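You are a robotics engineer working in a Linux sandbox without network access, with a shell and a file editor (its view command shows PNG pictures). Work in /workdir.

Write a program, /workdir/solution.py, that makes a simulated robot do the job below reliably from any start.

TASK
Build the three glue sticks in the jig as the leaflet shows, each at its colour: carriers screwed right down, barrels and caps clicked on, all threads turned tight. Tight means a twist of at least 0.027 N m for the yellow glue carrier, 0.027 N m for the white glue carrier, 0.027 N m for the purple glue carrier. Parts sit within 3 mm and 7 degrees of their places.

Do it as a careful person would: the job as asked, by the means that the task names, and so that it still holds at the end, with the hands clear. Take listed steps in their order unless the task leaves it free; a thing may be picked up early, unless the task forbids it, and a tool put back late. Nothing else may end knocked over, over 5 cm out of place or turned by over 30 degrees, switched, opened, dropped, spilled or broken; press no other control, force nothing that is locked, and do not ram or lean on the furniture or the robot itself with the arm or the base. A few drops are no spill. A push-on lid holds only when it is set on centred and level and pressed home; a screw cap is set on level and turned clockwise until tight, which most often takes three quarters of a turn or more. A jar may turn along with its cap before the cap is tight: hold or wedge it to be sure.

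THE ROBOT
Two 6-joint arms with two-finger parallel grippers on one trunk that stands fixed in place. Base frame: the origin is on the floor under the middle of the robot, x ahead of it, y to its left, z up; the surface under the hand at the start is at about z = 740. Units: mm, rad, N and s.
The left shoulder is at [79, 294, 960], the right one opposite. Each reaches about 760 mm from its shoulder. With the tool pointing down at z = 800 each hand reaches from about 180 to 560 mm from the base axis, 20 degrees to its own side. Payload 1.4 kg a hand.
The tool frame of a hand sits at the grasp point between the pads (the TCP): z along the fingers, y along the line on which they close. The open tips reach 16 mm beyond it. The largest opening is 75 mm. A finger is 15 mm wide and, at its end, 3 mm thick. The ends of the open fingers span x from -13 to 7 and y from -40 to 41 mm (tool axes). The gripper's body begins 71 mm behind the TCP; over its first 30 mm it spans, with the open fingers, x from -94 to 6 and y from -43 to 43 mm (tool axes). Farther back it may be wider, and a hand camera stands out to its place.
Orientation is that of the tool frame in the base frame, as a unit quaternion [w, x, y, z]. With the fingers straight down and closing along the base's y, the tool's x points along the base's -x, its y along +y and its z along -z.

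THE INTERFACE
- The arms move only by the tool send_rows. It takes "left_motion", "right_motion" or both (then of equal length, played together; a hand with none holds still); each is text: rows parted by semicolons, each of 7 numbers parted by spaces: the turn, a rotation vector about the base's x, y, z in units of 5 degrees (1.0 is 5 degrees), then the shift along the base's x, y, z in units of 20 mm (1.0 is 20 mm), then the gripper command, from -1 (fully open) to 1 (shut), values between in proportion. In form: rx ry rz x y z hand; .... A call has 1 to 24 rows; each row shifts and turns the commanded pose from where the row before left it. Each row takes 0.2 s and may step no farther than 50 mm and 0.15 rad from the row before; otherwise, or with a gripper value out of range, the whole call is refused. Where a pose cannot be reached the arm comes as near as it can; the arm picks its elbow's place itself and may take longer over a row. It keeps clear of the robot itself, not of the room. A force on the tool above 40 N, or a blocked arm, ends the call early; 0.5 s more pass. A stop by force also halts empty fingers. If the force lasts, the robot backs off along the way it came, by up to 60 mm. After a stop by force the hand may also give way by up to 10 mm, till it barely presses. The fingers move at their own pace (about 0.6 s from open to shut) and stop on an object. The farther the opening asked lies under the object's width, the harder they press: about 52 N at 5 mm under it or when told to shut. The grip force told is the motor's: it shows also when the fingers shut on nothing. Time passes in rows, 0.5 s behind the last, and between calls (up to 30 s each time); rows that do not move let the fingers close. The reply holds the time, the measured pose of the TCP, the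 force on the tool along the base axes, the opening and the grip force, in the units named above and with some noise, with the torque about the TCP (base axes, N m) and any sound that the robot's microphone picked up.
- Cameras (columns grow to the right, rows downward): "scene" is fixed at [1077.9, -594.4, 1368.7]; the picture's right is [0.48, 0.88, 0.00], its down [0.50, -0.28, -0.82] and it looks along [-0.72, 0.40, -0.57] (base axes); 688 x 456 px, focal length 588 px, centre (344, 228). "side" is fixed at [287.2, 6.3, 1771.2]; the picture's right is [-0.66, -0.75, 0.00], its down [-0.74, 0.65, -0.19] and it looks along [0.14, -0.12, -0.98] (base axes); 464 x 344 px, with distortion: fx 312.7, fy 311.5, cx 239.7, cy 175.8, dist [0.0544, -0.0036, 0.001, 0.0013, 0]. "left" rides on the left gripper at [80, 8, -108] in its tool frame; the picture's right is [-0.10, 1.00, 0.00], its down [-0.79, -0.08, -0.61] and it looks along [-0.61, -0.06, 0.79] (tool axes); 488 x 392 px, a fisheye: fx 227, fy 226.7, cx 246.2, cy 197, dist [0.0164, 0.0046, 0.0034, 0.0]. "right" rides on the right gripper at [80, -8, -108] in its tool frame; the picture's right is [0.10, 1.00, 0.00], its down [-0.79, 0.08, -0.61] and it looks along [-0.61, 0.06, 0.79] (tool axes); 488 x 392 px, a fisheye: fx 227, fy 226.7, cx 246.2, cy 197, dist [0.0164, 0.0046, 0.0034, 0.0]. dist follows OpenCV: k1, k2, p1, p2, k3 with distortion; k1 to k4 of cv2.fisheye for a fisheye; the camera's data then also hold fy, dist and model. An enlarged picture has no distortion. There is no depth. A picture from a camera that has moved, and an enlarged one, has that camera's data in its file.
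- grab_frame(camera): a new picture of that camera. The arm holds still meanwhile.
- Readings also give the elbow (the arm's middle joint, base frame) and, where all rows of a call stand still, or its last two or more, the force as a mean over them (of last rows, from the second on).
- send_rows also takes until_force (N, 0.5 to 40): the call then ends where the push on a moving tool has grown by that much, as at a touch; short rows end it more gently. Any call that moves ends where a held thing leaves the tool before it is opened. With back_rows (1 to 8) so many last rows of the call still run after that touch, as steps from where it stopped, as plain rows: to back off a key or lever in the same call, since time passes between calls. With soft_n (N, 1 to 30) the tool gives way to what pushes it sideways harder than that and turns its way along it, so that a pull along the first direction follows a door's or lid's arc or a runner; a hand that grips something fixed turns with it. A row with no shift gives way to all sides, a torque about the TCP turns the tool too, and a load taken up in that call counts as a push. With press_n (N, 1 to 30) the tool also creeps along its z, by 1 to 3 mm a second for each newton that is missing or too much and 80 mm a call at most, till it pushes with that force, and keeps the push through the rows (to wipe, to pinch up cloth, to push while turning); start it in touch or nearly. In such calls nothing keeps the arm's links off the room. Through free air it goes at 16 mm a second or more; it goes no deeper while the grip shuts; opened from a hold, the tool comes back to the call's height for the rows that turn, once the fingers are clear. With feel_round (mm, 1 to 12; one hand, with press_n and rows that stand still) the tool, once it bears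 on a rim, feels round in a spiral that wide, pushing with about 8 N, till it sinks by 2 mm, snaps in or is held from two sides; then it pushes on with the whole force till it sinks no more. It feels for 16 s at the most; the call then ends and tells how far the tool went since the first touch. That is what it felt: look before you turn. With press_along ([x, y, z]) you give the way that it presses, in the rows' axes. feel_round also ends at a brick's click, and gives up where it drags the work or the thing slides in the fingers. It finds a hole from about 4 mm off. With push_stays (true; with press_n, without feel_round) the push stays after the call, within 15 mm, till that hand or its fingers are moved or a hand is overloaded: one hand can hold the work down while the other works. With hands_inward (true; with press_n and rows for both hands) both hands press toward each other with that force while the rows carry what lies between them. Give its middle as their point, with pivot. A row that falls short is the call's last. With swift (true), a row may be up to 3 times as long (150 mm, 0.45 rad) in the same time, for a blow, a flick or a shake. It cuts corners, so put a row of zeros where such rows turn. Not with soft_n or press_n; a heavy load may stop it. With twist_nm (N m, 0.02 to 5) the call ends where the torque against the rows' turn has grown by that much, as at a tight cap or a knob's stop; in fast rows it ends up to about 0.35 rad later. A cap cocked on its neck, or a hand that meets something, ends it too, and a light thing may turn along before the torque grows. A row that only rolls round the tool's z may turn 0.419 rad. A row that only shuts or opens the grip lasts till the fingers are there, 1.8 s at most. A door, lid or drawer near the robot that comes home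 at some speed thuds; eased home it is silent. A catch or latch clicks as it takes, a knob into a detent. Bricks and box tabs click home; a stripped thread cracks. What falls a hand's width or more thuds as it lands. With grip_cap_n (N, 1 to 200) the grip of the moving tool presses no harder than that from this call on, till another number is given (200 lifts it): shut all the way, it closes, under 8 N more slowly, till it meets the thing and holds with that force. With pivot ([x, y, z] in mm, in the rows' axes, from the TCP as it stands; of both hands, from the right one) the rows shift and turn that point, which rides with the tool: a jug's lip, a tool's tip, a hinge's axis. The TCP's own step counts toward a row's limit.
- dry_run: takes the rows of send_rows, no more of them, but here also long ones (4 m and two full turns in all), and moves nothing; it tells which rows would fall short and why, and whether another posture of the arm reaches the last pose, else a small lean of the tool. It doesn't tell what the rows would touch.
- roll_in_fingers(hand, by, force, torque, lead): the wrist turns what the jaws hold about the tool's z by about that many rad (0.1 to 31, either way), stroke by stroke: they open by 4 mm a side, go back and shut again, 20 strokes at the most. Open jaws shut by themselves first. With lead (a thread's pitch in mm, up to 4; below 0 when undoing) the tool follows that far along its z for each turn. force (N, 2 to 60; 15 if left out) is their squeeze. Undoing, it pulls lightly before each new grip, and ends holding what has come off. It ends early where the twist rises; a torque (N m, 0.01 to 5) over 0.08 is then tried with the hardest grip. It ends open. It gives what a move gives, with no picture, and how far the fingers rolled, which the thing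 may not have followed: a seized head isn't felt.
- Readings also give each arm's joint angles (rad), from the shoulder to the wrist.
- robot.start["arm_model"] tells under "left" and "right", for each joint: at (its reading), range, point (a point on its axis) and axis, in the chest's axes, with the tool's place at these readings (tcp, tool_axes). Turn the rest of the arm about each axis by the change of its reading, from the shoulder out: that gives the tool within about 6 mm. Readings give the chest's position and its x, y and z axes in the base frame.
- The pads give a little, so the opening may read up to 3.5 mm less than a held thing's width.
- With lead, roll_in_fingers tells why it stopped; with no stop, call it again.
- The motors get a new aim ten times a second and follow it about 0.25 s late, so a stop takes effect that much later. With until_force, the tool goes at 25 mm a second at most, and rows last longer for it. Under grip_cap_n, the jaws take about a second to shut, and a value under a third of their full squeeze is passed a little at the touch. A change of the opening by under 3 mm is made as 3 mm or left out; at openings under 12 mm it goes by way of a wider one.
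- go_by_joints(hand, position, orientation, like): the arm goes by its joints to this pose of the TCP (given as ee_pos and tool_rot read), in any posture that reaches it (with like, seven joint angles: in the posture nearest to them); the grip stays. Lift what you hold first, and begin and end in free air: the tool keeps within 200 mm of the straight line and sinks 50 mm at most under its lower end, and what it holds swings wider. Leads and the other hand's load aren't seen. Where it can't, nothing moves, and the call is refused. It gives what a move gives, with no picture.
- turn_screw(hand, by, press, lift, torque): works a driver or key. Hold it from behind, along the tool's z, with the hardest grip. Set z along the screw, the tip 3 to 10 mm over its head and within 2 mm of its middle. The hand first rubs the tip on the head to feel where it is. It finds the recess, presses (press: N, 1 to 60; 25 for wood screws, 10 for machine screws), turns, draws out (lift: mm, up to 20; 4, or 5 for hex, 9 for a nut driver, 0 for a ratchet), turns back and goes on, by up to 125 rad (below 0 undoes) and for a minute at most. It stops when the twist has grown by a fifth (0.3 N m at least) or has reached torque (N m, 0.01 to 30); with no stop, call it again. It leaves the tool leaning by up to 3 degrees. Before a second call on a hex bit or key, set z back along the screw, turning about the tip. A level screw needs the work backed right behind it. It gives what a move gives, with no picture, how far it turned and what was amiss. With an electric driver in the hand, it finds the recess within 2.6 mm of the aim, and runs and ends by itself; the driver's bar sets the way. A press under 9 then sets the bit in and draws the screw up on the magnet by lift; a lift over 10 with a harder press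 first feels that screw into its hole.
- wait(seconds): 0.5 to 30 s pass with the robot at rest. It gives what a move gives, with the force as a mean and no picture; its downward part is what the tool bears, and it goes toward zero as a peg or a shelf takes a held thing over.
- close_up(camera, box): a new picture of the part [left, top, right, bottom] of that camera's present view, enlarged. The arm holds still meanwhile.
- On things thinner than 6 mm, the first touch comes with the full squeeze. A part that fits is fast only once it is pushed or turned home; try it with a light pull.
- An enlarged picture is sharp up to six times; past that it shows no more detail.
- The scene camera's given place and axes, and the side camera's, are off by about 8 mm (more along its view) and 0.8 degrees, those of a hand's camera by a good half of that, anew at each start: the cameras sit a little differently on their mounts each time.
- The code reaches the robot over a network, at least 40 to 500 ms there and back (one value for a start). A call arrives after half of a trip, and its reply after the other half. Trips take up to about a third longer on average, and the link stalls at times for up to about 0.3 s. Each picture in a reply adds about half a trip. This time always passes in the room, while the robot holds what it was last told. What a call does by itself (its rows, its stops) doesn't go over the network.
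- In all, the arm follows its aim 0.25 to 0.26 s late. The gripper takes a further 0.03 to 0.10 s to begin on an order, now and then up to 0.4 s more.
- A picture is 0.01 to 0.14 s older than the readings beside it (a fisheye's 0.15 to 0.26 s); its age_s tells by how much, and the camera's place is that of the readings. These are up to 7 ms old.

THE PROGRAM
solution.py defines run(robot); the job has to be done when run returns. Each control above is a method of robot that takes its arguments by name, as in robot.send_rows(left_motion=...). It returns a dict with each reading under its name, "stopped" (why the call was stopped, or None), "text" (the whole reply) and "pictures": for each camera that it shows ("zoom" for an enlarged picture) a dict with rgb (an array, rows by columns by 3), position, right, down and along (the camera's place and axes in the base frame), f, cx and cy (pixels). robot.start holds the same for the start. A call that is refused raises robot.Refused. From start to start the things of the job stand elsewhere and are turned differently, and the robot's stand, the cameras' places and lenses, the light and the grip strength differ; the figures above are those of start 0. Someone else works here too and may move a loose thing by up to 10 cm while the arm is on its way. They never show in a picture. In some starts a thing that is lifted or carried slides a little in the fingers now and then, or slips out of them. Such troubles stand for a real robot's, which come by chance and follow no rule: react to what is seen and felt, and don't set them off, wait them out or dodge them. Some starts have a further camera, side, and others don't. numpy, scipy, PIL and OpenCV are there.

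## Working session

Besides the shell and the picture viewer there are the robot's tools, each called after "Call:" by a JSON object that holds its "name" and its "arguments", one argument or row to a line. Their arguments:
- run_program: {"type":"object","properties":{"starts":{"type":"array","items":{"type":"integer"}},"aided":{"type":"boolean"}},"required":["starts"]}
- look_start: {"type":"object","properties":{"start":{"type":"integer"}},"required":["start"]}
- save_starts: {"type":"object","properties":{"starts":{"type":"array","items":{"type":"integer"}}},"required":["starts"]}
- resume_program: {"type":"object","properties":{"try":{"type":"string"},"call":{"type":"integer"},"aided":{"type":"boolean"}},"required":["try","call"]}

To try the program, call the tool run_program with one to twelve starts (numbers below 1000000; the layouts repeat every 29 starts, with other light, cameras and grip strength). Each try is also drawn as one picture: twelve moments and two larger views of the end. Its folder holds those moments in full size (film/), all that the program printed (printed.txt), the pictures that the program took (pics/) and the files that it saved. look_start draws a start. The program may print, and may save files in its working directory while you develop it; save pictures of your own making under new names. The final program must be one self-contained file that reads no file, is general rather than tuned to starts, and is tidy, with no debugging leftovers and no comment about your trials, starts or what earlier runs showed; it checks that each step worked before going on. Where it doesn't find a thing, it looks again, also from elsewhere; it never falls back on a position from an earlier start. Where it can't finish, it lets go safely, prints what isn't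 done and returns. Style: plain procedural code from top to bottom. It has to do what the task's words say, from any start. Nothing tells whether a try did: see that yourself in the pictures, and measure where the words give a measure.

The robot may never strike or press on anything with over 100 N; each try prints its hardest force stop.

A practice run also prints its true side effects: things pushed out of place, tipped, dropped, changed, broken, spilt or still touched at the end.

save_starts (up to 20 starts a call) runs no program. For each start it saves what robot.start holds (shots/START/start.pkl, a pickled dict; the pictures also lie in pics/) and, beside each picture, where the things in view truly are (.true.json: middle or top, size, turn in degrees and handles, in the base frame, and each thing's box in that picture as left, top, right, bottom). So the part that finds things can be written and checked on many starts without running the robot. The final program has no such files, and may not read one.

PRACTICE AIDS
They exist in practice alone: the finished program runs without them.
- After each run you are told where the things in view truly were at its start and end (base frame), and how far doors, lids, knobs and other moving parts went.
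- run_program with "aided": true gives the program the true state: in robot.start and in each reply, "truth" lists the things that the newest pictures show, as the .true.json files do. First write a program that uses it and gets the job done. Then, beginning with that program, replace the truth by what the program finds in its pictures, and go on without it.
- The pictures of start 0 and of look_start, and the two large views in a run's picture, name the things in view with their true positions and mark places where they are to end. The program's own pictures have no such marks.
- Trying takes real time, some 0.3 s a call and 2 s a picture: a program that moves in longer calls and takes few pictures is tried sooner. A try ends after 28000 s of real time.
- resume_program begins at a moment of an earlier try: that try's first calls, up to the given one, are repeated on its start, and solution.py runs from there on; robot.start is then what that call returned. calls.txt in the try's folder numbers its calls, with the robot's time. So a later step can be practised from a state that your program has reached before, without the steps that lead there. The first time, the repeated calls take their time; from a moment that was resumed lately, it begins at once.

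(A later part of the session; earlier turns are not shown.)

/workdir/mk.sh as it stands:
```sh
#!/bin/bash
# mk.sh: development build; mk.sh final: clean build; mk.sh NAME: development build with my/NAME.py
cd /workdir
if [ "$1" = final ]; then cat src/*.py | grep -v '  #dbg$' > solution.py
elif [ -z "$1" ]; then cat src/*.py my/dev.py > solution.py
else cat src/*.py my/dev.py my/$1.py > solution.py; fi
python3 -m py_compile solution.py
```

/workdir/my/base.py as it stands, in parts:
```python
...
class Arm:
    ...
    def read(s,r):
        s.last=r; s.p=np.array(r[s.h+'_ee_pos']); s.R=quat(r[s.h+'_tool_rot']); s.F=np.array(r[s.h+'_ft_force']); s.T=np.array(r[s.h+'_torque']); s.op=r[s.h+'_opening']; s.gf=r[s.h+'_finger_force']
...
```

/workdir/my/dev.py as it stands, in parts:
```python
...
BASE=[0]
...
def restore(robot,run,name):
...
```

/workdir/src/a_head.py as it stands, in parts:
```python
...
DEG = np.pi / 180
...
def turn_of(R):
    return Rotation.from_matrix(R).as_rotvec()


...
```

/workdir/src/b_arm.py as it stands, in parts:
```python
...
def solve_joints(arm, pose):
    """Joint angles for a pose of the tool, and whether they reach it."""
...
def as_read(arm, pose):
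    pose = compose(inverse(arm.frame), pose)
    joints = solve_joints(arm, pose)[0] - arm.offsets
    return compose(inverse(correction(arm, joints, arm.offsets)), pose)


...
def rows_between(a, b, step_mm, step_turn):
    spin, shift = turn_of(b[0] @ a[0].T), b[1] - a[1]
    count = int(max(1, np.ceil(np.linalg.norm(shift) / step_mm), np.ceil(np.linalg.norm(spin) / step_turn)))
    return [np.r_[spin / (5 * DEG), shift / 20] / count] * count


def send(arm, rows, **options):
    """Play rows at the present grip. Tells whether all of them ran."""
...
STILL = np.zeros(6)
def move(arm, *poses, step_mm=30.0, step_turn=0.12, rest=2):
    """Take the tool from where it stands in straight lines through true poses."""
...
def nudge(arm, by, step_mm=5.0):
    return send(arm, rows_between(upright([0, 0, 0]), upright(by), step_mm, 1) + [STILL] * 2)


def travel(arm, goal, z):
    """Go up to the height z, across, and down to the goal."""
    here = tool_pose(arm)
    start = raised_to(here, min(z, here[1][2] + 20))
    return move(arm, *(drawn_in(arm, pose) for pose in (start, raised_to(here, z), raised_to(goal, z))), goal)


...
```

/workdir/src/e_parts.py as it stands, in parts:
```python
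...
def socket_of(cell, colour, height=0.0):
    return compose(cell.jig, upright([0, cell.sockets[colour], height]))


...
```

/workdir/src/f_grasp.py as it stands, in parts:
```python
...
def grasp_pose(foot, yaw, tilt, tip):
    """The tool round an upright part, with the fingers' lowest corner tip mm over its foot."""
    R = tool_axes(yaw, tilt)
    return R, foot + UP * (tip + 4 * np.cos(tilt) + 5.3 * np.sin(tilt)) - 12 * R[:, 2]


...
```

View /workdir/my/a.png

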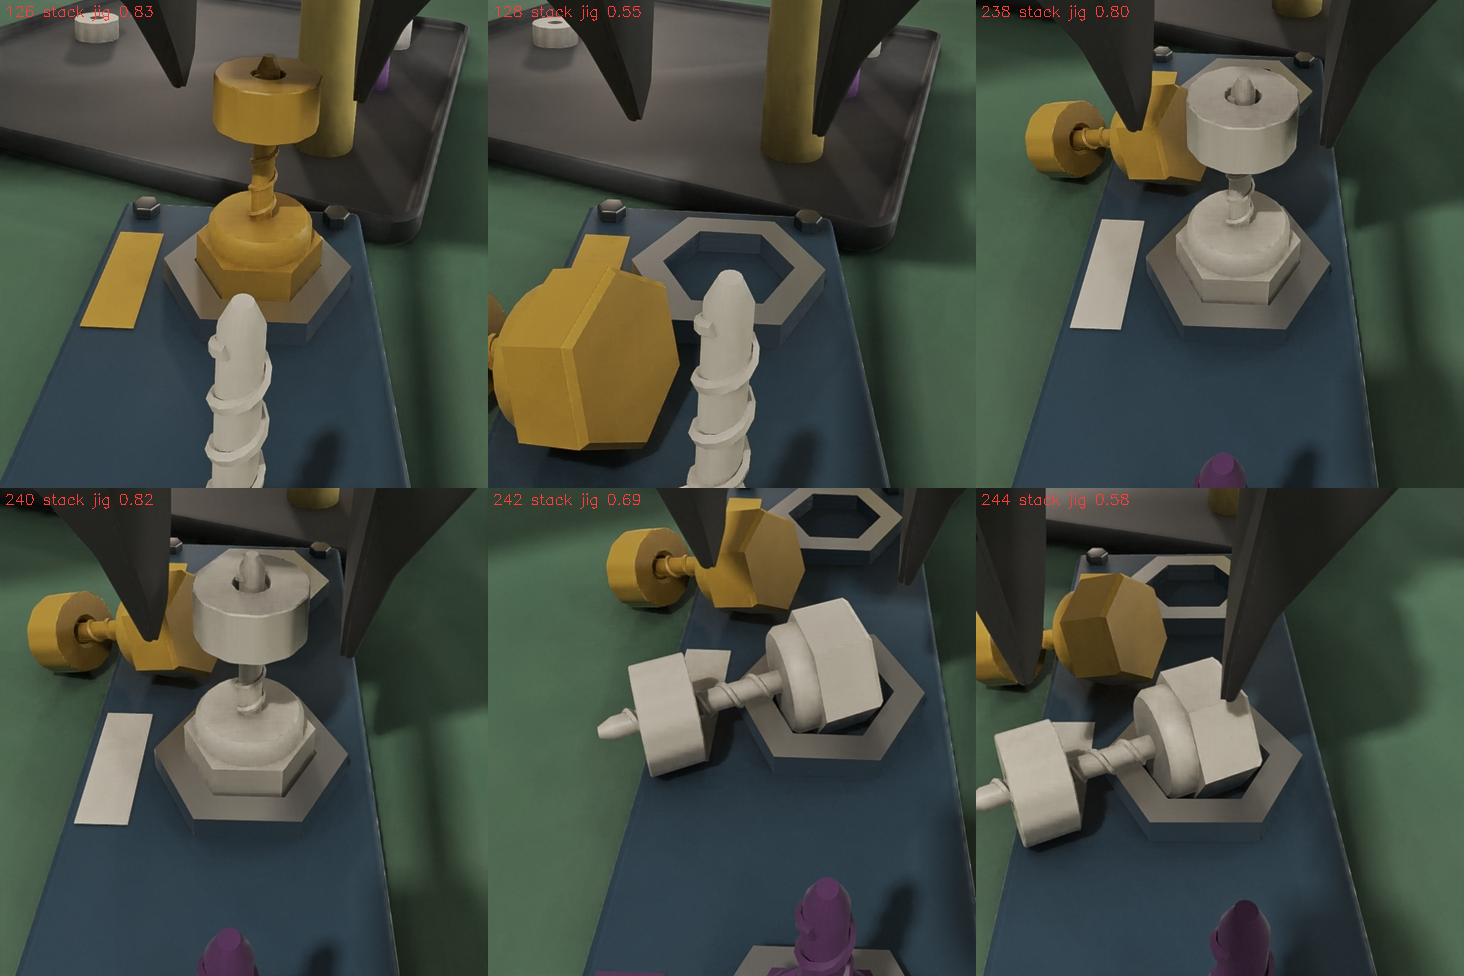

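```bash
cd /workdir && cat my/e_hunt.py; ls runs | tr '\n' ' '; echo; cat runs/027_start*/out.txt | cut -c1-200 | head -70
```

```text
def body(robot):
    cell=restore(robot,'026_start0','knob_white')
    job=fetch(cell,'knob','white'); arm=job.arm
    checkpoint('held',job)
    def rep(tag):
        d=arm.read[1]-arm.aim[1]; r=np.degrees(turn_of(arm.read[0]@arm.aim[0].T))
        print(tag,'read',arm.read[1],'d',d,'r',r,'J',np.degrees(arm.joints),'F',arm.force)
    rep('start')
    for i in range(6): send(arm,[STILL]); rep('still1')
    for i in range(4): send(arm,[STILL]*6); rep('still6')
    for i in range(3): take_readings(arm,robot.wait(seconds=1)); rep('wait')
    for by in [(1,0,0),(1,0,0),(-1,0,0),(-1,0,0),(0,1,0),(0,-1,0),(0,0,-3),(0,0,-3),(0,0,-3),(0,0,9),(0,0,-3),(0,0,-3),(0,0,6)]:
        nudge(arm,np.array(by,float)); rep(str(by))
    for a in [.5,.5,.5,-.5,-.5,-.5,0,0,0]:
        send(arm,[np.r_[0,a/5,0,0,0,0]]+[STILL]*2); rep('rot %.1f'%a)
002_start1 004_start1 005_start28 006_start0 007_start0 008_start25 009_start2 009_start25 009_start6 009_start8 010_start2 010_start25 010_start8 011_start3 012_start3 013_start3 014_start3 015_start3 016_start3 017_start3 018_start3 019_start3 020_start3 021_start3 022_start3 023_start3 024_start3 025_start10 025_start12 025_start14 025_start16 025_start21 025_start3 025_start5 025_start7 026_start0 026_start5 027_start0 028_start1 028_start11 028_start13 028_start17 028_start20 028_start3 028_start5 028_start8 029_start10 029_start12 029_start14 029_start15 029_start16 029_start18 029_start19 029_start2 029_start4 029_start6 029_start7 029_start9 030_start0 031_start12 031_start14 031_start30 031_start37 031_start40 031_start41 031_start43 031_start50 
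== plan knob white right [15.   38.97  0.48] [ 465.24 -198.11  752.49] t 83.3
#0 seen right [('core', 'yellow', 26, [516.0, -18.0, 744.0]), ('knob', 'white', 38, [444.0, 12.0, 744.0]), ('knob', 'yellow', 49, [471.0, 83.0, 744.0])]
#1 gauge knob [442.47  11.78 746.43] ax [-0.12 -0.22] yaw 39.2 0.75
#2 gauge knob [441.06  13.06 746.27] ax [-0.12 -0.4 ] yaw 39.3 0.83
gripped knob white held [ 3.31  0.   24.84] ax [-14.46  -0.01] yaw 0.0 y 2.240224908379446 opening 26.2
#3 lifted [ 1.41 -0.08 22.48] ax [-14.24  -0.17] yaw 1.5 0.85
CHECKPOINT held call 75
start read [ 467.7 -196.5  797. ] d [-0.26  1.6   2.12] r [-0.02 -0.23 -0.13] J [14.5  38.1  96.03 31.11 94.08 13.29] F [-0.2  0.1  1.5]
still1 read [ 467.6 -196.5  797. ] d [-0.36  1.6   2.12] r [-0.02 -0.23 -0.13] J [14.5  38.1  96.03 31.11 94.08 13.29] F [-0.7  0.   2.1]
still1 read [ 467.6 -196.5  796.9] d [-0.36  1.6   2.02] r [-0.02 -0.23 -0.13] J [14.5  38.1  96.03 31.11 94.08 13.29] F [-0.7  0.4  0.5]
still1 read [ 467.5 -196.5  796.9] d [-0.46  1.6   2.02] r [-0.02 -0.23 -0.13] J [14.5  38.1  96.03 31.11 94.08 13.29] F [-0.7 -0.9  1.3]
still1 read [ 467.5 -196.5  796.8] d [-0.46  1.6   1.92] r [-0.02 -0.23 -0.13] J [14.5  38.1  96.03 31.11 94.08 13.29] F [-1.5  0.8  0.9]
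still1 read [ 467.5 -196.6  796.8] d [-0.46  1.5   1.92] r [-0.02 -0.23 -0.13] J [14.5  38.1  96.03 31.11 94.08 13.29] F [0.1 0.5 1.9]
still1 read [ 467.5 -196.6  796.8] d [-0.46  1.5   1.92] r [-0.02 -0.23 -0.13] J [14.5  38.1  96.03 31.11 94.08 13.29] F [-1.3  0.6  0.5]
still6 read [ 467.4 -196.6  796.7] d [-0.56  1.5   1.82] r [-0.02 -0.23 -0.13] J [14.5  38.1  96.03 31.11 94.08 13.29] F [-0.6 -0.9  0.4]
still6 read [ 467.4 -196.6  796.6] d [-0.56  1.5   1.72] r [-0.02 -0.23 -0.13] J [14.5  38.1  96.03 31.11 94.08 13.29] F [-1.1 -1.4  0.9]
still6 read [ 467.3 -196.6  796.6] d [-0.66  1.5   1.72] r [-0.02 -0.23 -0.13] J [14.5  38.1  96.03 31.11 94.08 13.29] F [-1.1 -0.4  2.2]
still6 read [ 467.3 -196.6  796.5] d [-0.66  1.5   1.62] r [-0.02 -0.23 -0.13] J [14.5  38.1  96.03 31.11 94.08 13.29] F [-0.7  0.1  1.2]
wait read [ 467.2 -196.6  796.5] d [-0.76  1.5   1.62] r [-0.02 -0.23 -0.13] J [14.5  38.1  96.03 31.11 94.08 13.29] F [-1.1  0.   1.2]
wait read [ 467.3 -196.5  796.7] d [-0.66  1.6   1.82] r [ 0.08 -0.11 -0.  ] J [14.5  38.1  96.03 31.11 94.08 13.29] F [-0.3 -0.7  0.8]
wait read [ 467.3 -196.5  796.7] d [-0.66  1.6   1.82] r [ 0.08 -0.11 -0.  ] J [14.5  38.1  96.03 31.11 94.08 13.29] F [-1.  -0.4  0.7]
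(1, 0, 0) read [ 469.8 -196.6  796.4] d [0.84 1.5  1.52] r [-0.02 -0.34 -0.13] J [14.38 38.5  95.51 31.23 94.08 13.29] F [-3.2 -0.4  0.5]
(1, 0, 0) read [ 471.  -196.3  796.1] d [1.04 1.8  1.22] r [ 0.1  -0.34 -0.11] J [14.38 38.67 95.11 31.28 94.08 13.29] F [-2.9 -0.5  0.5]
(-1, 0, 0) read [ 469.6 -197.   795.6] d [0.64 1.1  0.72] r [-0.02 -0.11 -0.13] J [14.38 38.67 95.4  31.28 94.02 13.29] F [ 2.   0.4 -0.6]
(-1, 0, 0) read [ 468.6 -196.2  795.7] d [0.64 1.9  0.82] r [-0.03 -0.11 -0.02] J [14.5  38.5  95.51 31.28 94.08 13.29] F [ 2.2  1.1 -1.6]
(0, 1, 0) read [ 468.6 -196.2  795.7] d [0.64 0.9  0.82] r [-0.03 -0.11 -0.02] J [14.5  38.5  95.51 31.28 94.08 13.29] F [ 2.3  1.  -0.9]
(0, -1, 0) read [ 468.6 -196.2  795.7] d [0.64 1.9  0.82] r [-0.03 -0.11 -0.02] J [14.5  38.5  95.51 31.28 94.08 13.29] F [ 3.5  0.9 -1.2]
(0, 0, -3) read [ 468.3 -196.9  793.8] d [0.34 1.2  1.92] r [-0.03 -0.11 -0.02] J [14.38 38.62 95.91 30.83 94.08 13.29] F [0.7 0.3 0.7]
(0, 0, -3) read [ 468.8 -196.8  791.1] d [0.84 1.3  2.22] r [-0.02 -0.23 -0.13] J [14.38 39.02 96.03 30.31 94.08 13.29] F [-0.6  0.5  1.9]
(0, 0, -3) read [ 468.5 -196.6  788.8] d [0.54 1.5  2.92] r [-0.02 -0.23 -0.13] J [14.38 39.19 96.2  29.91 94.08 13.29] F [-1.  -0.5  1. ]
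(0, 0, 9) read [ 469.6 -197.   794.9] d [1.64 1.1  0.02] r [-0.02 -0.11 -0.13] J [14.32 38.79 95.28 31.28 94.08 13.29] F [-0.5  0.5 -0.6]
(0, 0, -3) read [ 468.9 -197.2  793. ] d [0.94 0.9  1.12] r [-0.02 -0.11 -0.13] J [14.38 38.79 95.68 30.83 94.08 13.29] F [ 0.5  0.4 -1. ]
(0, 0, -3) read [ 468.6 -196.6  790.4] d [0.64 1.5  1.52] r [ 0.09 -0.23 -0.11] J [14.38 39.02 96.09 30.19 94.08 13.29] F [-0.9  0.3  1. ]
(0, 0, 6) read [ 468.2 -197.3  794.7] d [ 0.24  0.8  -0.18] r [-0.02 -0.11 -0.13] J [14.38 38.62 95.8  31.   94.08 13.29] F [ 0.6 -0.4 -1.6]
rot 0.5 read [ 468.2 -197.3  794.8] d [ 0.24  0.8  -0.08] r [-0.02 -0.61 -0.13] J [14.38 38.5  95.8  31.   94.08 13.29] F [-0.9 -0.1 -1.4]
rot 0.5 read [ 469.  -197.   795.9] d [1.04 1.1  1.02] r [-0.02 -0.64 -0.13] J [14.38 38.9  94.82 32.2  94.02 13.29] F [-2.9 -0.3 -0.3]
rot 0.5 read [ 468.8 -197.4  796.5] d [0.84 0.7  1.62] r [-0.13 -0.69 -0.26] J [14.32 39.19 94.02 33.17 94.02 13.29] F [-2.9 -1.6 -0.5]
rot -0.5 read [ 469.2 -197.4  796. ] d [1.24 0.7  1.12] r [-0.13 -0.19 -0.26] J [14.32 39.3  94.02 33.12 94.02 13.29] F [ 0.6  0.1 -0.4]
rot -0.5 read [ 468.1 -197.4  795. ] d [0.14 0.7  0.12] r [-0.14 -0.03 -0.15] J [14.32 38.9  95.   32.03 94.02 13.29] F [ 2.8  1.4 -0.4]
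rot -0.5 read [ 467.9 -197.5  795.4] d [-0.06  0.6   0.52] r [-0.02  0.   -0.13] J [14.32 38.5  95.68 31.28 94.02 13.29] F [ 2.7  1.  -0.8]
rot 0.0 read [ 467.9 -197.5  795.4] d [-0.06  0.6   0.52] r [-0.02  0.   -0.13] J [14.32 38.5  95.68 31.28 94.02 13.29] F [ 3.7  1.9 -0.4]
rot 0.0 read [ 467.8 -197.5  795.4] d [-0.16  0.6   0.52] r [-0.02  0.   -0.13] J [14.32 38.5  95.68 31.28 94.02 13.29] F [ 2.3  1.2 -0.6]
rot 0.0 read [ 467.8 -197.5  795.4] d [-0.16  0.6   0.52] r [-0.02  0.   -0.13] J [14.32 38.5  95.68 31.28 94.02 13.29] F [ 2.7  0.1 -0.9]
END real 67 cpu 2 sim 147 calls 47
```

```bash
cd /workdir && cat > my/e_h2.py <<'E'
def body(robot):
    cell=restore(robot,'031_start14','carrier_yellow'); arm=cell.right
    foot=socket_of(cell,'yellow',100)[1]
    arm.width=38
    def tool(yaw,tilt=35*DEG): return grasp_pose(foot,yaw*DEG,tilt,3)
    travel(arm,tool(29),900)
    def rep(tag):
        d=arm.read[1]-arm.aim[1]; r=np.degrees(turn_of(arm.read[0]@arm.aim[0].T))
        dj=np.degrees(arm.joints-solve_joints(arm,arm.aim)[0]); J0=np.degrees(solve_joints(arm,arm.read)[0]-arm.joints)
        print('%-12s t %.1f d'%(tag,robot.last['time_s']),d.round(1),'dJ',(dj+J0).round(2),'J',np.degrees(arm.joints).round(1),'F',arm.force)
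    rep('start')
    for i in range(8): send(arm,[STILL]); rep('still1')
    for by in [(1,0,0),(-1,0,0),(0,0,-3),(0,0,-3),(0,0,6),(3,0,-3),(-3,0,3)]:
        nudge(arm,np.array(by,float)); rep(str(by))
        for i in range(2): send(arm,[STILL]); rep('  still1')
    for a,b in [(29,85),(85,60),(60,30),(30,0),(0,-27),(-27,85)]:
        poses=[as_read(arm,tool(y)) for y in np.linspace(a,b,2+abs(a-b)//8)]
        send(arm,sum((rows_between(p,q,8,0.075 if b<a else .149) for p,q in zip(poses,poses[1:])),[])); rep('yaw %d'%b)
        for i in range(3): send(arm,[STILL]); rep('  still1')
E
./mk.sh e_h2
```

```text
(no output)
```

Call:
{"name": "resume_program", "arguments": {
  "try": "031_start14",
  "call": 221
}}

```text
start 14: the program ran to its end; ended at 387 s after 54 calls; force stops 0; side effects: none; picture: runs/032_start14/film.png
truly, at the start (base frame, mm): yellow twist knob middle [541.0, 173.0, 774.0], turned -109.0 degrees; yellow glue core middle [591.0, 76.0, 778.0], turned -109.0 degrees; white twist knob middle [516.0, 103.0, 774.0], turned -109.0 degrees; white glue core middle [641.0, 217.0, 778.0], turned -109.0 degrees; purple twist knob middle [566.0, 244.0, 774.0], turned -109.0 degrees; purple glue core middle [616.0, 147.0, 778.0], turned -109.0 degrees; yellow glue carrier middle [440.0, 129.0, 750.0], turned -109.0 degrees; yellow stick barrel middle [578.0, -401.0, 786.0], turned -80.0 degrees; yellow sample cap middle [479.0, -496.0, 758.0], turned -80.0 degrees; white glue carrier middle [465.0, 200.0, 750.0], turned -109.0 degrees; white stick barrel middle [564.0, -328.0, 786.0], turned -80.0 degrees; white sample cap middle [451.0, -348.0, 758.0], turned -80.0 degrees; purple glue carrier middle [490.0, 271.0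, 750.0], turned -109.0 degrees; purple stick barrel middle [592.0, -475.0, 786.0], turned -80.0 degrees; purple sample cap middle [465.0, -422.0, 758.0], turned -80.0 degrees; kitting tray middle [541.0, 173.0, 745.0], turned -109.0 degrees
truly, at the end (base frame, mm): yellow twist knob middle [564.0, -1.0, 762.0], turned -175.0 degrees; yellow glue core middle [591.0, 76.0, 778.0], turned -109.0 degrees; white twist knob middle [565.0, -80.0, 762.0], turned -179.0 degrees; white glue core middle [641.0, 217.0, 778.0], turned -109.0 degrees; purple twist knob middle [569.0, -158.0, 762.0], turned 176.0 degrees; purple glue core middle [616.0, 147.0, 778.0], turned -109.0 degrees; yellow glue carrier middle [440.0, 129.0, 750.0], turned -109.0 degrees; yellow stick barrel middle [578.0, -401.0, 786.0], turned -80.0 degrees; yellow sample cap middle [479.0, -496.0, 758.0], turned -80.0 degrees; white glue carrier middle [465.0, 200.0, 750.0], turned -109.0 degrees; white stick barrel middle [564.0, -328.0, 786.0], turned -80.0 degrees; white sample cap middle [451.0, -348.0, 758.0], turned -80.0 degrees; purple glue carrier middle [490.0, 271.0, 750.0], turned -109.0 degrees; purple stick barrel middle [592.0, -475.0, 786.0], turned -80.0 degrees; purple sample cap middle [465.0, -422.0, 758.0], turned -80.0 degrees; kitting tray middle [541.0, 173.0, 745.0], turned -109.0 degrees
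```

```bash
cd /workdir && cat runs/032_start14/out.txt | sed 's/  */ /g' | cut -c1-200
```

```text
start t 326.0 d [ -2.2 2.2 -82.3] dJ [ 0.63 6.66 7.24 -13.11 4.37 12.38] J [29.4 52.1 76.9 12. 91.8 12.9] F [0.2 0. 0.9]
still1 t 326.9 d [ -2.2 2.2 -82.3] dJ [ 0.63 6.66 7.24 -13.11 4.37 12.38] J [29.4 52.1 76.9 12. 91.8 12.9] F [0.3 1.1 1. ]
still1 t 327.8 d [ -2.2 2.1 -82.4] dJ [ 0.66 6.69 7.2 -13.05 4.49 12.37] J [29.4 52.1 76.9 12. 91.8 12.9] F [0.6 0.5 1.2]
still1 t 328.7 d [ -2.3 2.1 -82.5] dJ [ 0.66 6.68 7.24 -13.09 4.49 12.37] J [29.4 52.1 76.9 12. 91.8 12.9] F [-0.4 0.4 0.8]
still1 t 329.6 d [ -2.3 2.1 -82.5] dJ [ 0.66 6.68 7.24 -13.09 4.49 12.37] J [29.4 52.1 76.9 12. 91.8 12.9] F [-0.7 0.1 1. ]
still1 t 330.5 d [ -2.3 2.1 -82.6] dJ [ 0.66 6.69 7.25 -13.1 4.49 12.37] J [29.4 52.1 77. 12. 91.8 12.9] F [-0.1 -0.7 0.4]
still1 t 331.4 d [ -2.3 2.1 -82.6] dJ [ 0.66 6.69 7.25 -13.1 4.49 12.37] J [29.4 52.1 77. 12. 91.8 12.9] F [-0.1 -0.4 0.3]
still1 t 332.3 d [ -2.4 2. -82.7] dJ [ 0.66 6.67 7.31 -13.15 4.49 12.37] J [29.4 52.1 77. 12. 91.8 12.9] F [ 0.2 -0.7 1.2]
still1 t 333.2 d [ -2.2 1.8 -83.4] dJ [ 0.63 6.75 7.33 -13.25 4.51 12.45] J [29.3 52.2 76.9 12. 91.8 12.9] F [-2.2 -2. 0.8]
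(1, 0, 0) t 334.5 d [ -1.7 2.8 -84.3] dJ [ 0.66 6.99 7.08 -13.29 4.43 12.52] J [29.3 52.6 76.5 12. 91.8 12.9] F [-3.2 -1.4 0. ]
 still1 t 335.4 d [ -1.7 2.8 -84.3] dJ [ 0.66 6.99 7.08 -13.29 4.43 12.52] J [29.3 52.6 76.5 12. 91.8 12.9] F [-2.4 -2.3 0. ]
 still1 t 336.3 d [ -1.7 2.8 -84.3] dJ [ 0.66 6.99 7.08 -13.29 4.43 12.52] J [29.3 52.6 76.5 12. 91.8 12.9] F [-2.9 -2.4 0.4]
(-1, 0, 0) t 337.7 d [ -2.4 2.3 -86.3] dJ [ 0.67 7.14 7.26 -13.47 4.46 12.4 ] J [29.4 52.6 76.9 11.8 91.8 12.9] F [ 1.9 1.2 -0.4]
 still1 t 338.6 d [ -2.5 2.3 -86.4] dJ [ 0.68 7.13 7.3 -13.5 4.47 12.4 ] J [29.4 52.6 76.9 11.8 91.8 12.9] F [2.1 1.4 0. ]
 still1 t 339.5 d [ -2.5 2.3 -86.4] dJ [ 0.68 7.13 7.3 -13.5 4.47 12.4 ] J [29.4 52.6 76.9 11.8 91.8 12.9] F [1.6 1.7 0.5]
(0, 0, -3) t 340.9 d [ -1.7 2.8 -85.9] dJ [ 0.7 7.38 6.78 -13.33 4.52 12.4 ] J [29.4 53. 76.7 11.5 91.8 12.9] F [-3.6 -1. 0.6]
 still1 t 341.8 d [ -1.7 2.8 -85.9] dJ [ 0.7 7.38 6.78 -13.33 4.52 12.4 ] J [29.4 53. 76.7 11.5 91.8 12.9] F [-2.3 -1.9 2.2]
 still1 t 342.6 d [ -1.7 2.8 -85.9] dJ [ 0.7 7.38 6.78 -13.33 4.52 12.4 ] J [29.4 53. 76.7 11.5 91.8 12.9] F [-1.8 -0.6 0.2]
(0, 0, -3) t 343.9 d [ -1.7 2.6 -85.5] dJ [ 0.68 7.48 6.53 -13.17 4.5 12.38] J [29.4 53.3 76.9 11. 91.8 12.9] F [-4. -1.5 0.7]
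 still1 t 344.8 d [ -1.6 2.6 -85.5] dJ [ 0.67 7.5 6.49 -13.16 4.5 12.38] J [29.4 53.3 76.9 11. 91.8 12.9] F [-2.7 -2.1 1. ]
 still1 t 345.8 d [ -1.6 2.6 -85.4] dJ [ 0.67 7.49 6.49 -13.14 4.5 12.38] J [29.4 53.3 76.9 11. 91.8 12.9] F [-3.1 -2. 0.6]
(0, 0, 6) t 347.2 d [ -1.1 2.8 -88.3] dJ [ 0.66 7.59 6.95 -13.71 4.5 12.37] J [29.4 53. 76.6 11.5 91.8 12.9] F [ 1.7 0.4 -1.8]
 still1 t 348.1 d [ -1.1 2.8 -88.3] dJ [ 0.66 7.59 6.95 -13.71 4.5 12.37] J [29.4 53. 76.6 11.5 91.8 12.9] F [ 1.7 0.3 -1.4]
 still1 t 349.0 d [ -1.1 2.8 -88.2] dJ [ 0.66 7.58 6.94 -13.69 4.5 12.37] J [29.4 53. 76.6 11.5 91.8 12.9] F [ 1.2 1. -0.7]
(3, 0, -3) t 350.3 d [ -1. 3.2 -86.2] dJ [ 0.69 7.33 7. -13.78 4.48 12.38] J [29.2 53.6 75.9 11.4 91.8 12.8] F [-4.2 -0.8 -0.3]
 still1 t 351.2 d [ -1. 3.2 -86.2] dJ [ 0.69 7.33 7. -13.78 4.48 12.38] J [29.2 53.6 75.9 11.4 91.8 12.8] F [-3.5 -1.5 1.1]
 still1 t 352.2 d [ -1. 3.2 -86.2] dJ [ 0.69 7.33 7. -13.78 4.48 12.38] J [29.2 53.6 75.9 11.4 91.8 12.8] F [-2.8 -1.6 0. ]
(-3, 0, 3) t 353.5 d [ -0.5 2.7 -88.5] dJ [ 0.62 7.72 6.75 -13.64 4.47 12.34] J [29.3 53.1 76.3 11.7 91.8 12.8] F [ 3.4 2.6 -0.4]
 still1 t 354.4 d [ -0.7 2.8 -88.6] dJ [ 0.64 7.7 6.81 -13.68 4.48 12.36] J [29.4 53.1 76.3 11.7 91.8 12.8] F [ 4. 1.4 -0.9]
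 still1 t 355.4 d [ -0.7 2.8 -88.6] dJ [ 0.64 7.7 6.81 -13.68 4.48 12.36] J [29.4 53.1 76.4 11.7 91.8 12.8] F [ 3.3 1. -1. ]
yaw 85 t 357.9 d [ -0.9 4.4 -86.4] dJ [ 0.7 -0.91 22.12 -25.57 3.19 14.46] J [ 23.5 63.2 54.7 34.9 60.2 -42.1] F [-10.1 -3.8 1.8]
 still1 t 358.8 d [ -0.7 4.1 -86.4] dJ [ 0.66 -0.89 22.06 -25.53 3.17 14.43] J [ 23.5 63.2 54.7 35. 60.2 -42.1] F [-4.7 -1.8 1.5]
 still1 t 359.7 d [ -0.7 4.1 -86.4] dJ [ 0.66 -0.89 22.06 -25.53 3.17 14.43] J [ 23.5 63.2 54.7 35. 60.2 -42.1] F [-5. -2.2 0.2]
 still1 t 360.6 d [ -0.7 4.1 -86.4] dJ [ 0.66 -0.89 22.06 -25.53 3.17 14.43] J [ 23.5 63.2 54.7 35. 60.2 -42.1] F [-5. -1.5 1.7]
yaw 60 t 362.9 d [ -2.8 2.2 -89.2] dJ [ 0.61 5.55 10.87 -17.86 3.99 12.5 ] J [ 25.5 55.3 71.9 16.8 72.3 -16.7] F [-4.6 -3.2 0.2]
 still1 t 363.9 d [ -2.6 2. -88.8] dJ [ 0.62 5.42 11.05 -18.05 4.14 12.59] J [ 25.5 55.2 71.9 16.8 72.3 -16.7] F [ 2.1 0.8 -1.9]
 still1 t 364.8 d [ -2.5 2.1 -88.7] dJ [ 0.63 5.45 10.98 -18. 4.14 12.6 ] J [ 25.5 55.2 71.9 16.8 72.3 -16.7] F [ 1.7 0.5 -0.5]
 still1 t 365.7 d [ -2.5 2.1 -88.7] dJ [ 0.63 5.45 10.98 -18. 4.14 12.6 ] J [ 25.5 55.2 71.9 16.8 72.3 -16.7] F [ 1.7 0.1 -0.3]
yaw 30 t 368.0 d [ -0.4 3.2 -87.6] dJ [ 0.65 7.71 6.53 -13.42 4.35 11.96] J [29.2 53.1 76.3 11.7 91.1 11.5] F [-3.7 -2.3 0. ]
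 still1 t 368.9 d [ -0.4 3.4 -87.3] dJ [ 0.68 7.64 6.63 -13.55 4.37 11.86] J [29.2 53. 76.3 11.7 91.1 11.5] F [-2. -0.9 -0.5]
 still1 t 369.8 d [ -0.4 3.4 -87.3] dJ [ 0.68 7.64 6.63 -13.55 4.37 11.86] J [29.2 53. 76.3 11.7 91.1 11.5] F [-2.5 -0.9 -0.1]
 still1 t 370.7 d [ -0.4 3.4 -87.3] dJ [ 0.68 7.64 6.63 -13.55 4.37 11.86] J [29.2 53. 76.3 11.7 91.1 11.5] F [-2.1 -1.1 -0.3]
yaw 0 t 373.1 d [ -1.5 3.7 -86.4] dJ [ 0.65 7.31 6.16 -10.86 3.54 12.69] J [ 33. 56.4 68.7 22.2 108.9 40.8] F [-7.9 -5.6 1.8]
 still1 t 374.0 d [ -0.8 3.8 -86. ] dJ [ 0.65 7.5 5.69 -10.51 3.63 12.67] J [ 33. 56.5 68.2 22.6 109. 40.9] F [-1.2 -1. 0.2]
 still1 t 374.9 d [ -0.9 3.8 -86.1] dJ [ 0.65 7.49 5.73 -10.54 3.64 12.68] J [ 33. 56.5 68.2 22.6 109. 40.9] F [-0.8 -1.7 0.5]
 still1 t 375.8 d [ -0.9 3.8 -86.1] dJ [ 0.65 7.49 5.73 -10.54 3.64 12.68] J [ 33. 56.5 68.2 22.6 109. 40.9] F [ 0.1 -0.7 1.4]
yaw -27 t 378.1 d [ -1.2 2.5 -87.8] dJ [ 0.24 5.2 9.16 -10. 1.26 13.66] J [ 34.9 68.4 43.6 49.2 119.2 71. ] F [-7.2 -6.3 1.3]
 still1 t 379.0 d [ -0.4 3.4 -86.4] dJ [ 0.3 5.25 8.82 -9.93 1.38 13.64] J [ 34.9 68.4 43.4 49.2 119.1 71. ] F [-6.8 -4.7 0.2]
 still1 t 379.9 d [ -0.4 3.5 -86.4] dJ [ 0.31 5.27 8.76 -9.9 1.39 13.65] J [ 34.9 68.4 43.3 49.2 119.1 71. ] F [-5.5 -4.7 -0.3]
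 still1 t 380.8 d [ -0.4 3.5 -86.3] dJ [ 0.31 5.27 8.75 -9.88 1.39 13.65] J [ 34.9 68.4 43.3 49.2 119.1 71. ] F [-5.9 -4.4 0.2]
yaw 85 t 384.6 d [ -1. 2.8 -85.4] dJ [ 0.55 -1.2 22.43 -25.52 3.12 14.31] J [ 23.3 63. 54.9 35. 60.1 -42.2] F [-7.4 -3.3 -0.4]
 still1 t 385.5 d [ -0.9 2.8 -85.2] dJ [ 0.54 -1.19 22.36 -25.46 3.12 14.3 ] J [ 23.3 63. 54.9 35. 60.1 -42.2] F [-5.9 -2.8 -0.9]
 still1 t 386.3 d [ -0.9 2.8 -85.2] dJ [ 0.58 -1.23 22.44 -25.52 3.24 14.31] J [ 23.3 63. 54.9 35. 60.1 -42.2] F [-4.9 -1.2 -0.1]
 still1 t 387.2 d [ -0.8 2.8 -85.2] dJ [ 0.57 -1.2 22.38 -25.49 3.24 14.31] J [ 23.3 63. 54.9 35. 60.1 -42.2] F [-4.6 -0.8 0. ]
END real 30 cpu 1 sim 387 calls 54
```

```bash
cd /workdir && head -3 runs/032_start14/calls_full.txt | cut -c1-400; sed -n 218,224p runs/031_start14/calls.txt | cut -c1-220; grep -E '^\s+\[(21[5-9]|22[0-4]) ' runs/031_start14/calls_full.txt | cut -c1-200; ls runs/032_start14; sed -n 219,224p runs/032_start14/calls.txt | cut -c1-220; cat runs/032_start14/printed.txt | head
```

```text
  [776 326s] send_rows r {} [558.2, -14.4, 800.8] F [0.2, 0.0, 0.9] T [0.01, 0.04, 0.03] op 37.9 0.0  
  [777 327s] send_rows r {} [558.2, -14.4, 800.8] F [0.3, 1.1, 1.0] T [-0.01, 0.02, -0.01] op 37.9 0.0  
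  [778 328s] send_rows r {} [558.2, -14.5, 800.7] F [0.6, 0.5, 1.2] T [0.0, 0.0, -0.01] op 37.9 0.2  
218 320.0 s close_up
219 321.3 s send_rows
220 322.8 s send_rows
221 323.0 s close_up
222 327.7 s send_rows
223 327.9 s close_up
224 330.3 s send_rows
  [215 318s] send_rows r {} [568.0, -173.6, 790.3] F [1.0, -0.2, 0.9] T [-0.04, -0.01, -0.01] op 25.9 20.5  
  [217 320s] send_rows r {} [568.7, -175.6, 784.2] F [0.0, 0.5, 1.3] T [-0.06, 0.01, -0.03] op 25.9 20.8  
  [219 321s] send_rows r {} [568.3, -175.1, 783.3] F [-4.1, -0.7, -0.3] T [0.01, 0.0, 0.0] op 40.9 0.1  
  [220 323s] send_rows r {} [568.0, -175.0, 790.4] F [-0.6, 0.2, -1.1] T [0.03, -0.02, 0.01] op 40.9 0.0  
  [222 328s] send_rows r {} [431.3, 144.9, 875.4] F [-4.5, -3.5, -0.9] T [0.07, -0.04, -0.02] op 45.9 0.0  
  [224 330s] send_rows r {} [427.6, 143.0, 797.2] F [1.6, 2.3, 0.8] T [-0.01, 0.04, 0.0] op 45.9 0.1  
calls.txt
calls_full.txt
film
film.png
out.txt
pics
printed.txt
solution.py
219 321.3 s send_rows
220 322.8 s send_rows
221 323.0 s close_up
222 326.0 s send_rows
223 326.9 s send_rows
224 327.8 s send_rows
```

View /workdir/runs/032_start14/film.png

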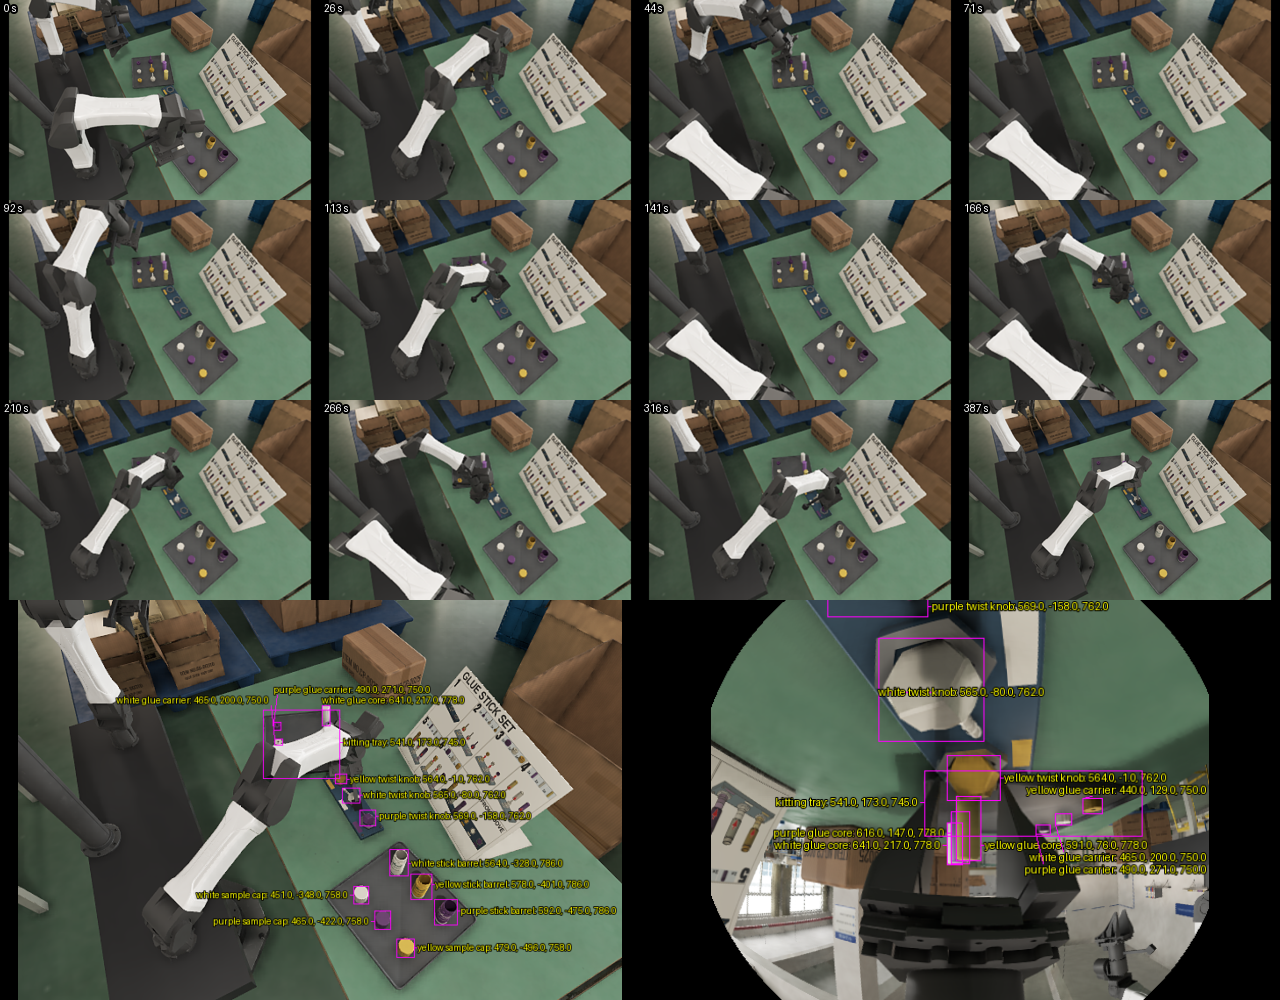

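```bash
cd /workdir && cat > my/e_h2.py <<'E'
def body(robot):
    cell=restore(robot,'031_start14','carrier_yellow'); arm=cell.right; BASE[0]=221
    arm.width=41; send(arm,[STILL]); arm.aim=arm.read
    print('offsets',np.degrees(arm.offsets))
    arm.width=70
    def rep(tag):
        d=arm.read[1]-arm.aim[1]
        dj=np.degrees(solve_joints(arm,arm.read)[0]-solve_joints(arm,arm.aim)[0])
        print('%-12s t %.1f d'%(tag,robot.last['time_s']),d.round(1),'dJ',dj.round(2)[:4],'J',np.degrees(arm.joints).round(1)[:4],'F',arm.force)
    for tilt in (25,35):
        foot=socket_of(cell,'yellow',72)[1]
        def tool(yaw): return grasp_pose(foot,yaw*DEG,tilt*DEG,3)
        travel(arm,tool(29),900)
        rep('start')
        for i in range(3): send(arm,[STILL]); rep('still1')
        for by in [(1,0,0),(-1,0,0),(0,0,-3),(0,0,-3),(0,0,6),(3,0,-3),(-3,0,3)]:
            nudge(arm,np.array(by,float)); rep(str(by))
            for i in range(1): send(arm,[STILL]*3); rep('  still3')
    foot=socket_of(cell,'yellow',44)[1]
    for a,b in [(29,85),(85,60),(60,30),(30,0),(0,-27),(-27,85)]:
        poses=[as_read(arm,tool(y)) for y in np.linspace(a,b,2+abs(a-b)//8)]
        if a==29: move(arm,tool(29))
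        send(arm,sum((rows_between(p,q,8,0.075 if b<a else .149) for p,q in zip(poses,poses[1:])),[])); rep('yaw %d'%b)
        for i in range(2): send(arm,[STILL]); rep('  still1')
E
./mk.sh e_h2
```

```text
(no output)
```

Call:
{"name": "resume_program", "arguments": {
  "try": "031_start14",
  "call": 221
}}

```text
start 14: the program ran to its end; ended at 400 s after 56 calls; force stops 0; side effects: none; picture: runs/033_start14/film.png
truly, at the start (base frame, mm): yellow twist knob middle [541.0, 173.0, 774.0], turned -109.0 degrees; yellow glue core middle [591.0, 76.0, 778.0], turned -109.0 degrees; white twist knob middle [516.0, 103.0, 774.0], turned -109.0 degrees; white glue core middle [641.0, 217.0, 778.0], turned -109.0 degrees; purple twist knob middle [566.0, 244.0, 774.0], turned -109.0 degrees; purple glue core middle [616.0, 147.0, 778.0], turned -109.0 degrees; yellow glue carrier middle [440.0, 129.0, 750.0], turned -109.0 degrees; yellow stick barrel middle [578.0, -401.0, 786.0], turned -80.0 degrees; yellow sample cap middle [479.0, -496.0, 758.0], turned -80.0 degrees; white glue carrier middle [465.0, 200.0, 750.0], turned -109.0 degrees; white stick barrel middle [564.0, -328.0, 786.0], turned -80.0 degrees; white sample cap middle [451.0, -348.0, 758.0], turned -80.0 degrees; purple glue carrier middle [490.0, 271.0, 750.0], turned -109.0 degrees; purple stick barrel middle [592.0, -475.0, 786.0], turned -80.0 degrees; purple sample cap middle [465.0, -422.0, 758.0], turned -80.0 degrees; kitting tray middle [541.0, 173.0, 745.0], turned -109.0 degrees
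truly, at the end (base frame, mm): yellow twist knob middle [570.0, -20.0, 783.0], turned -150.0 degrees; yellow glue core middle [591.0, 76.0, 778.0], turned -109.0 degrees; white twist knob middle [570.0, -100.0, 783.0], turned -150.0 degrees; white glue core middle [641.0, 217.0, 778.0], turned -109.0 degrees; purple twist knob middle [570.0, -180.0, 783.0], turned -150.0 degrees; purple glue core middle [616.0, 147.0, 778.0], turned -109.0 degrees; yellow glue carrier middle [440.0, 129.0, 750.0], turned -109.0 degrees; yellow stick barrel middle [578.0, -401.0, 786.0], turned -80.0 degrees; yellow sample cap middle [479.0, -496.0, 758.0], turned -80.0 degrees; white glue carrier middle [465.0, 200.0, 750.0], turned -109.0 degrees; white stick barrel middle [564.0, -328.0, 786.0], turned -80.0 degrees; white sample cap middle [451.0, -348.0, 758.0], turned -80.0 degrees; purple glue carrier middle [490.0, 271.0, 750.0], turned -109.0 degrees; purple stick barrel middle [592.0, -475.0, 786.0], turned -80.0 degrees; purple sample cap middle [465.0, -422.0, 758.0], turned -80.0 degrees; kitting tray middle [541.0, 173.0, 745.0], turned -109.0 degrees
```

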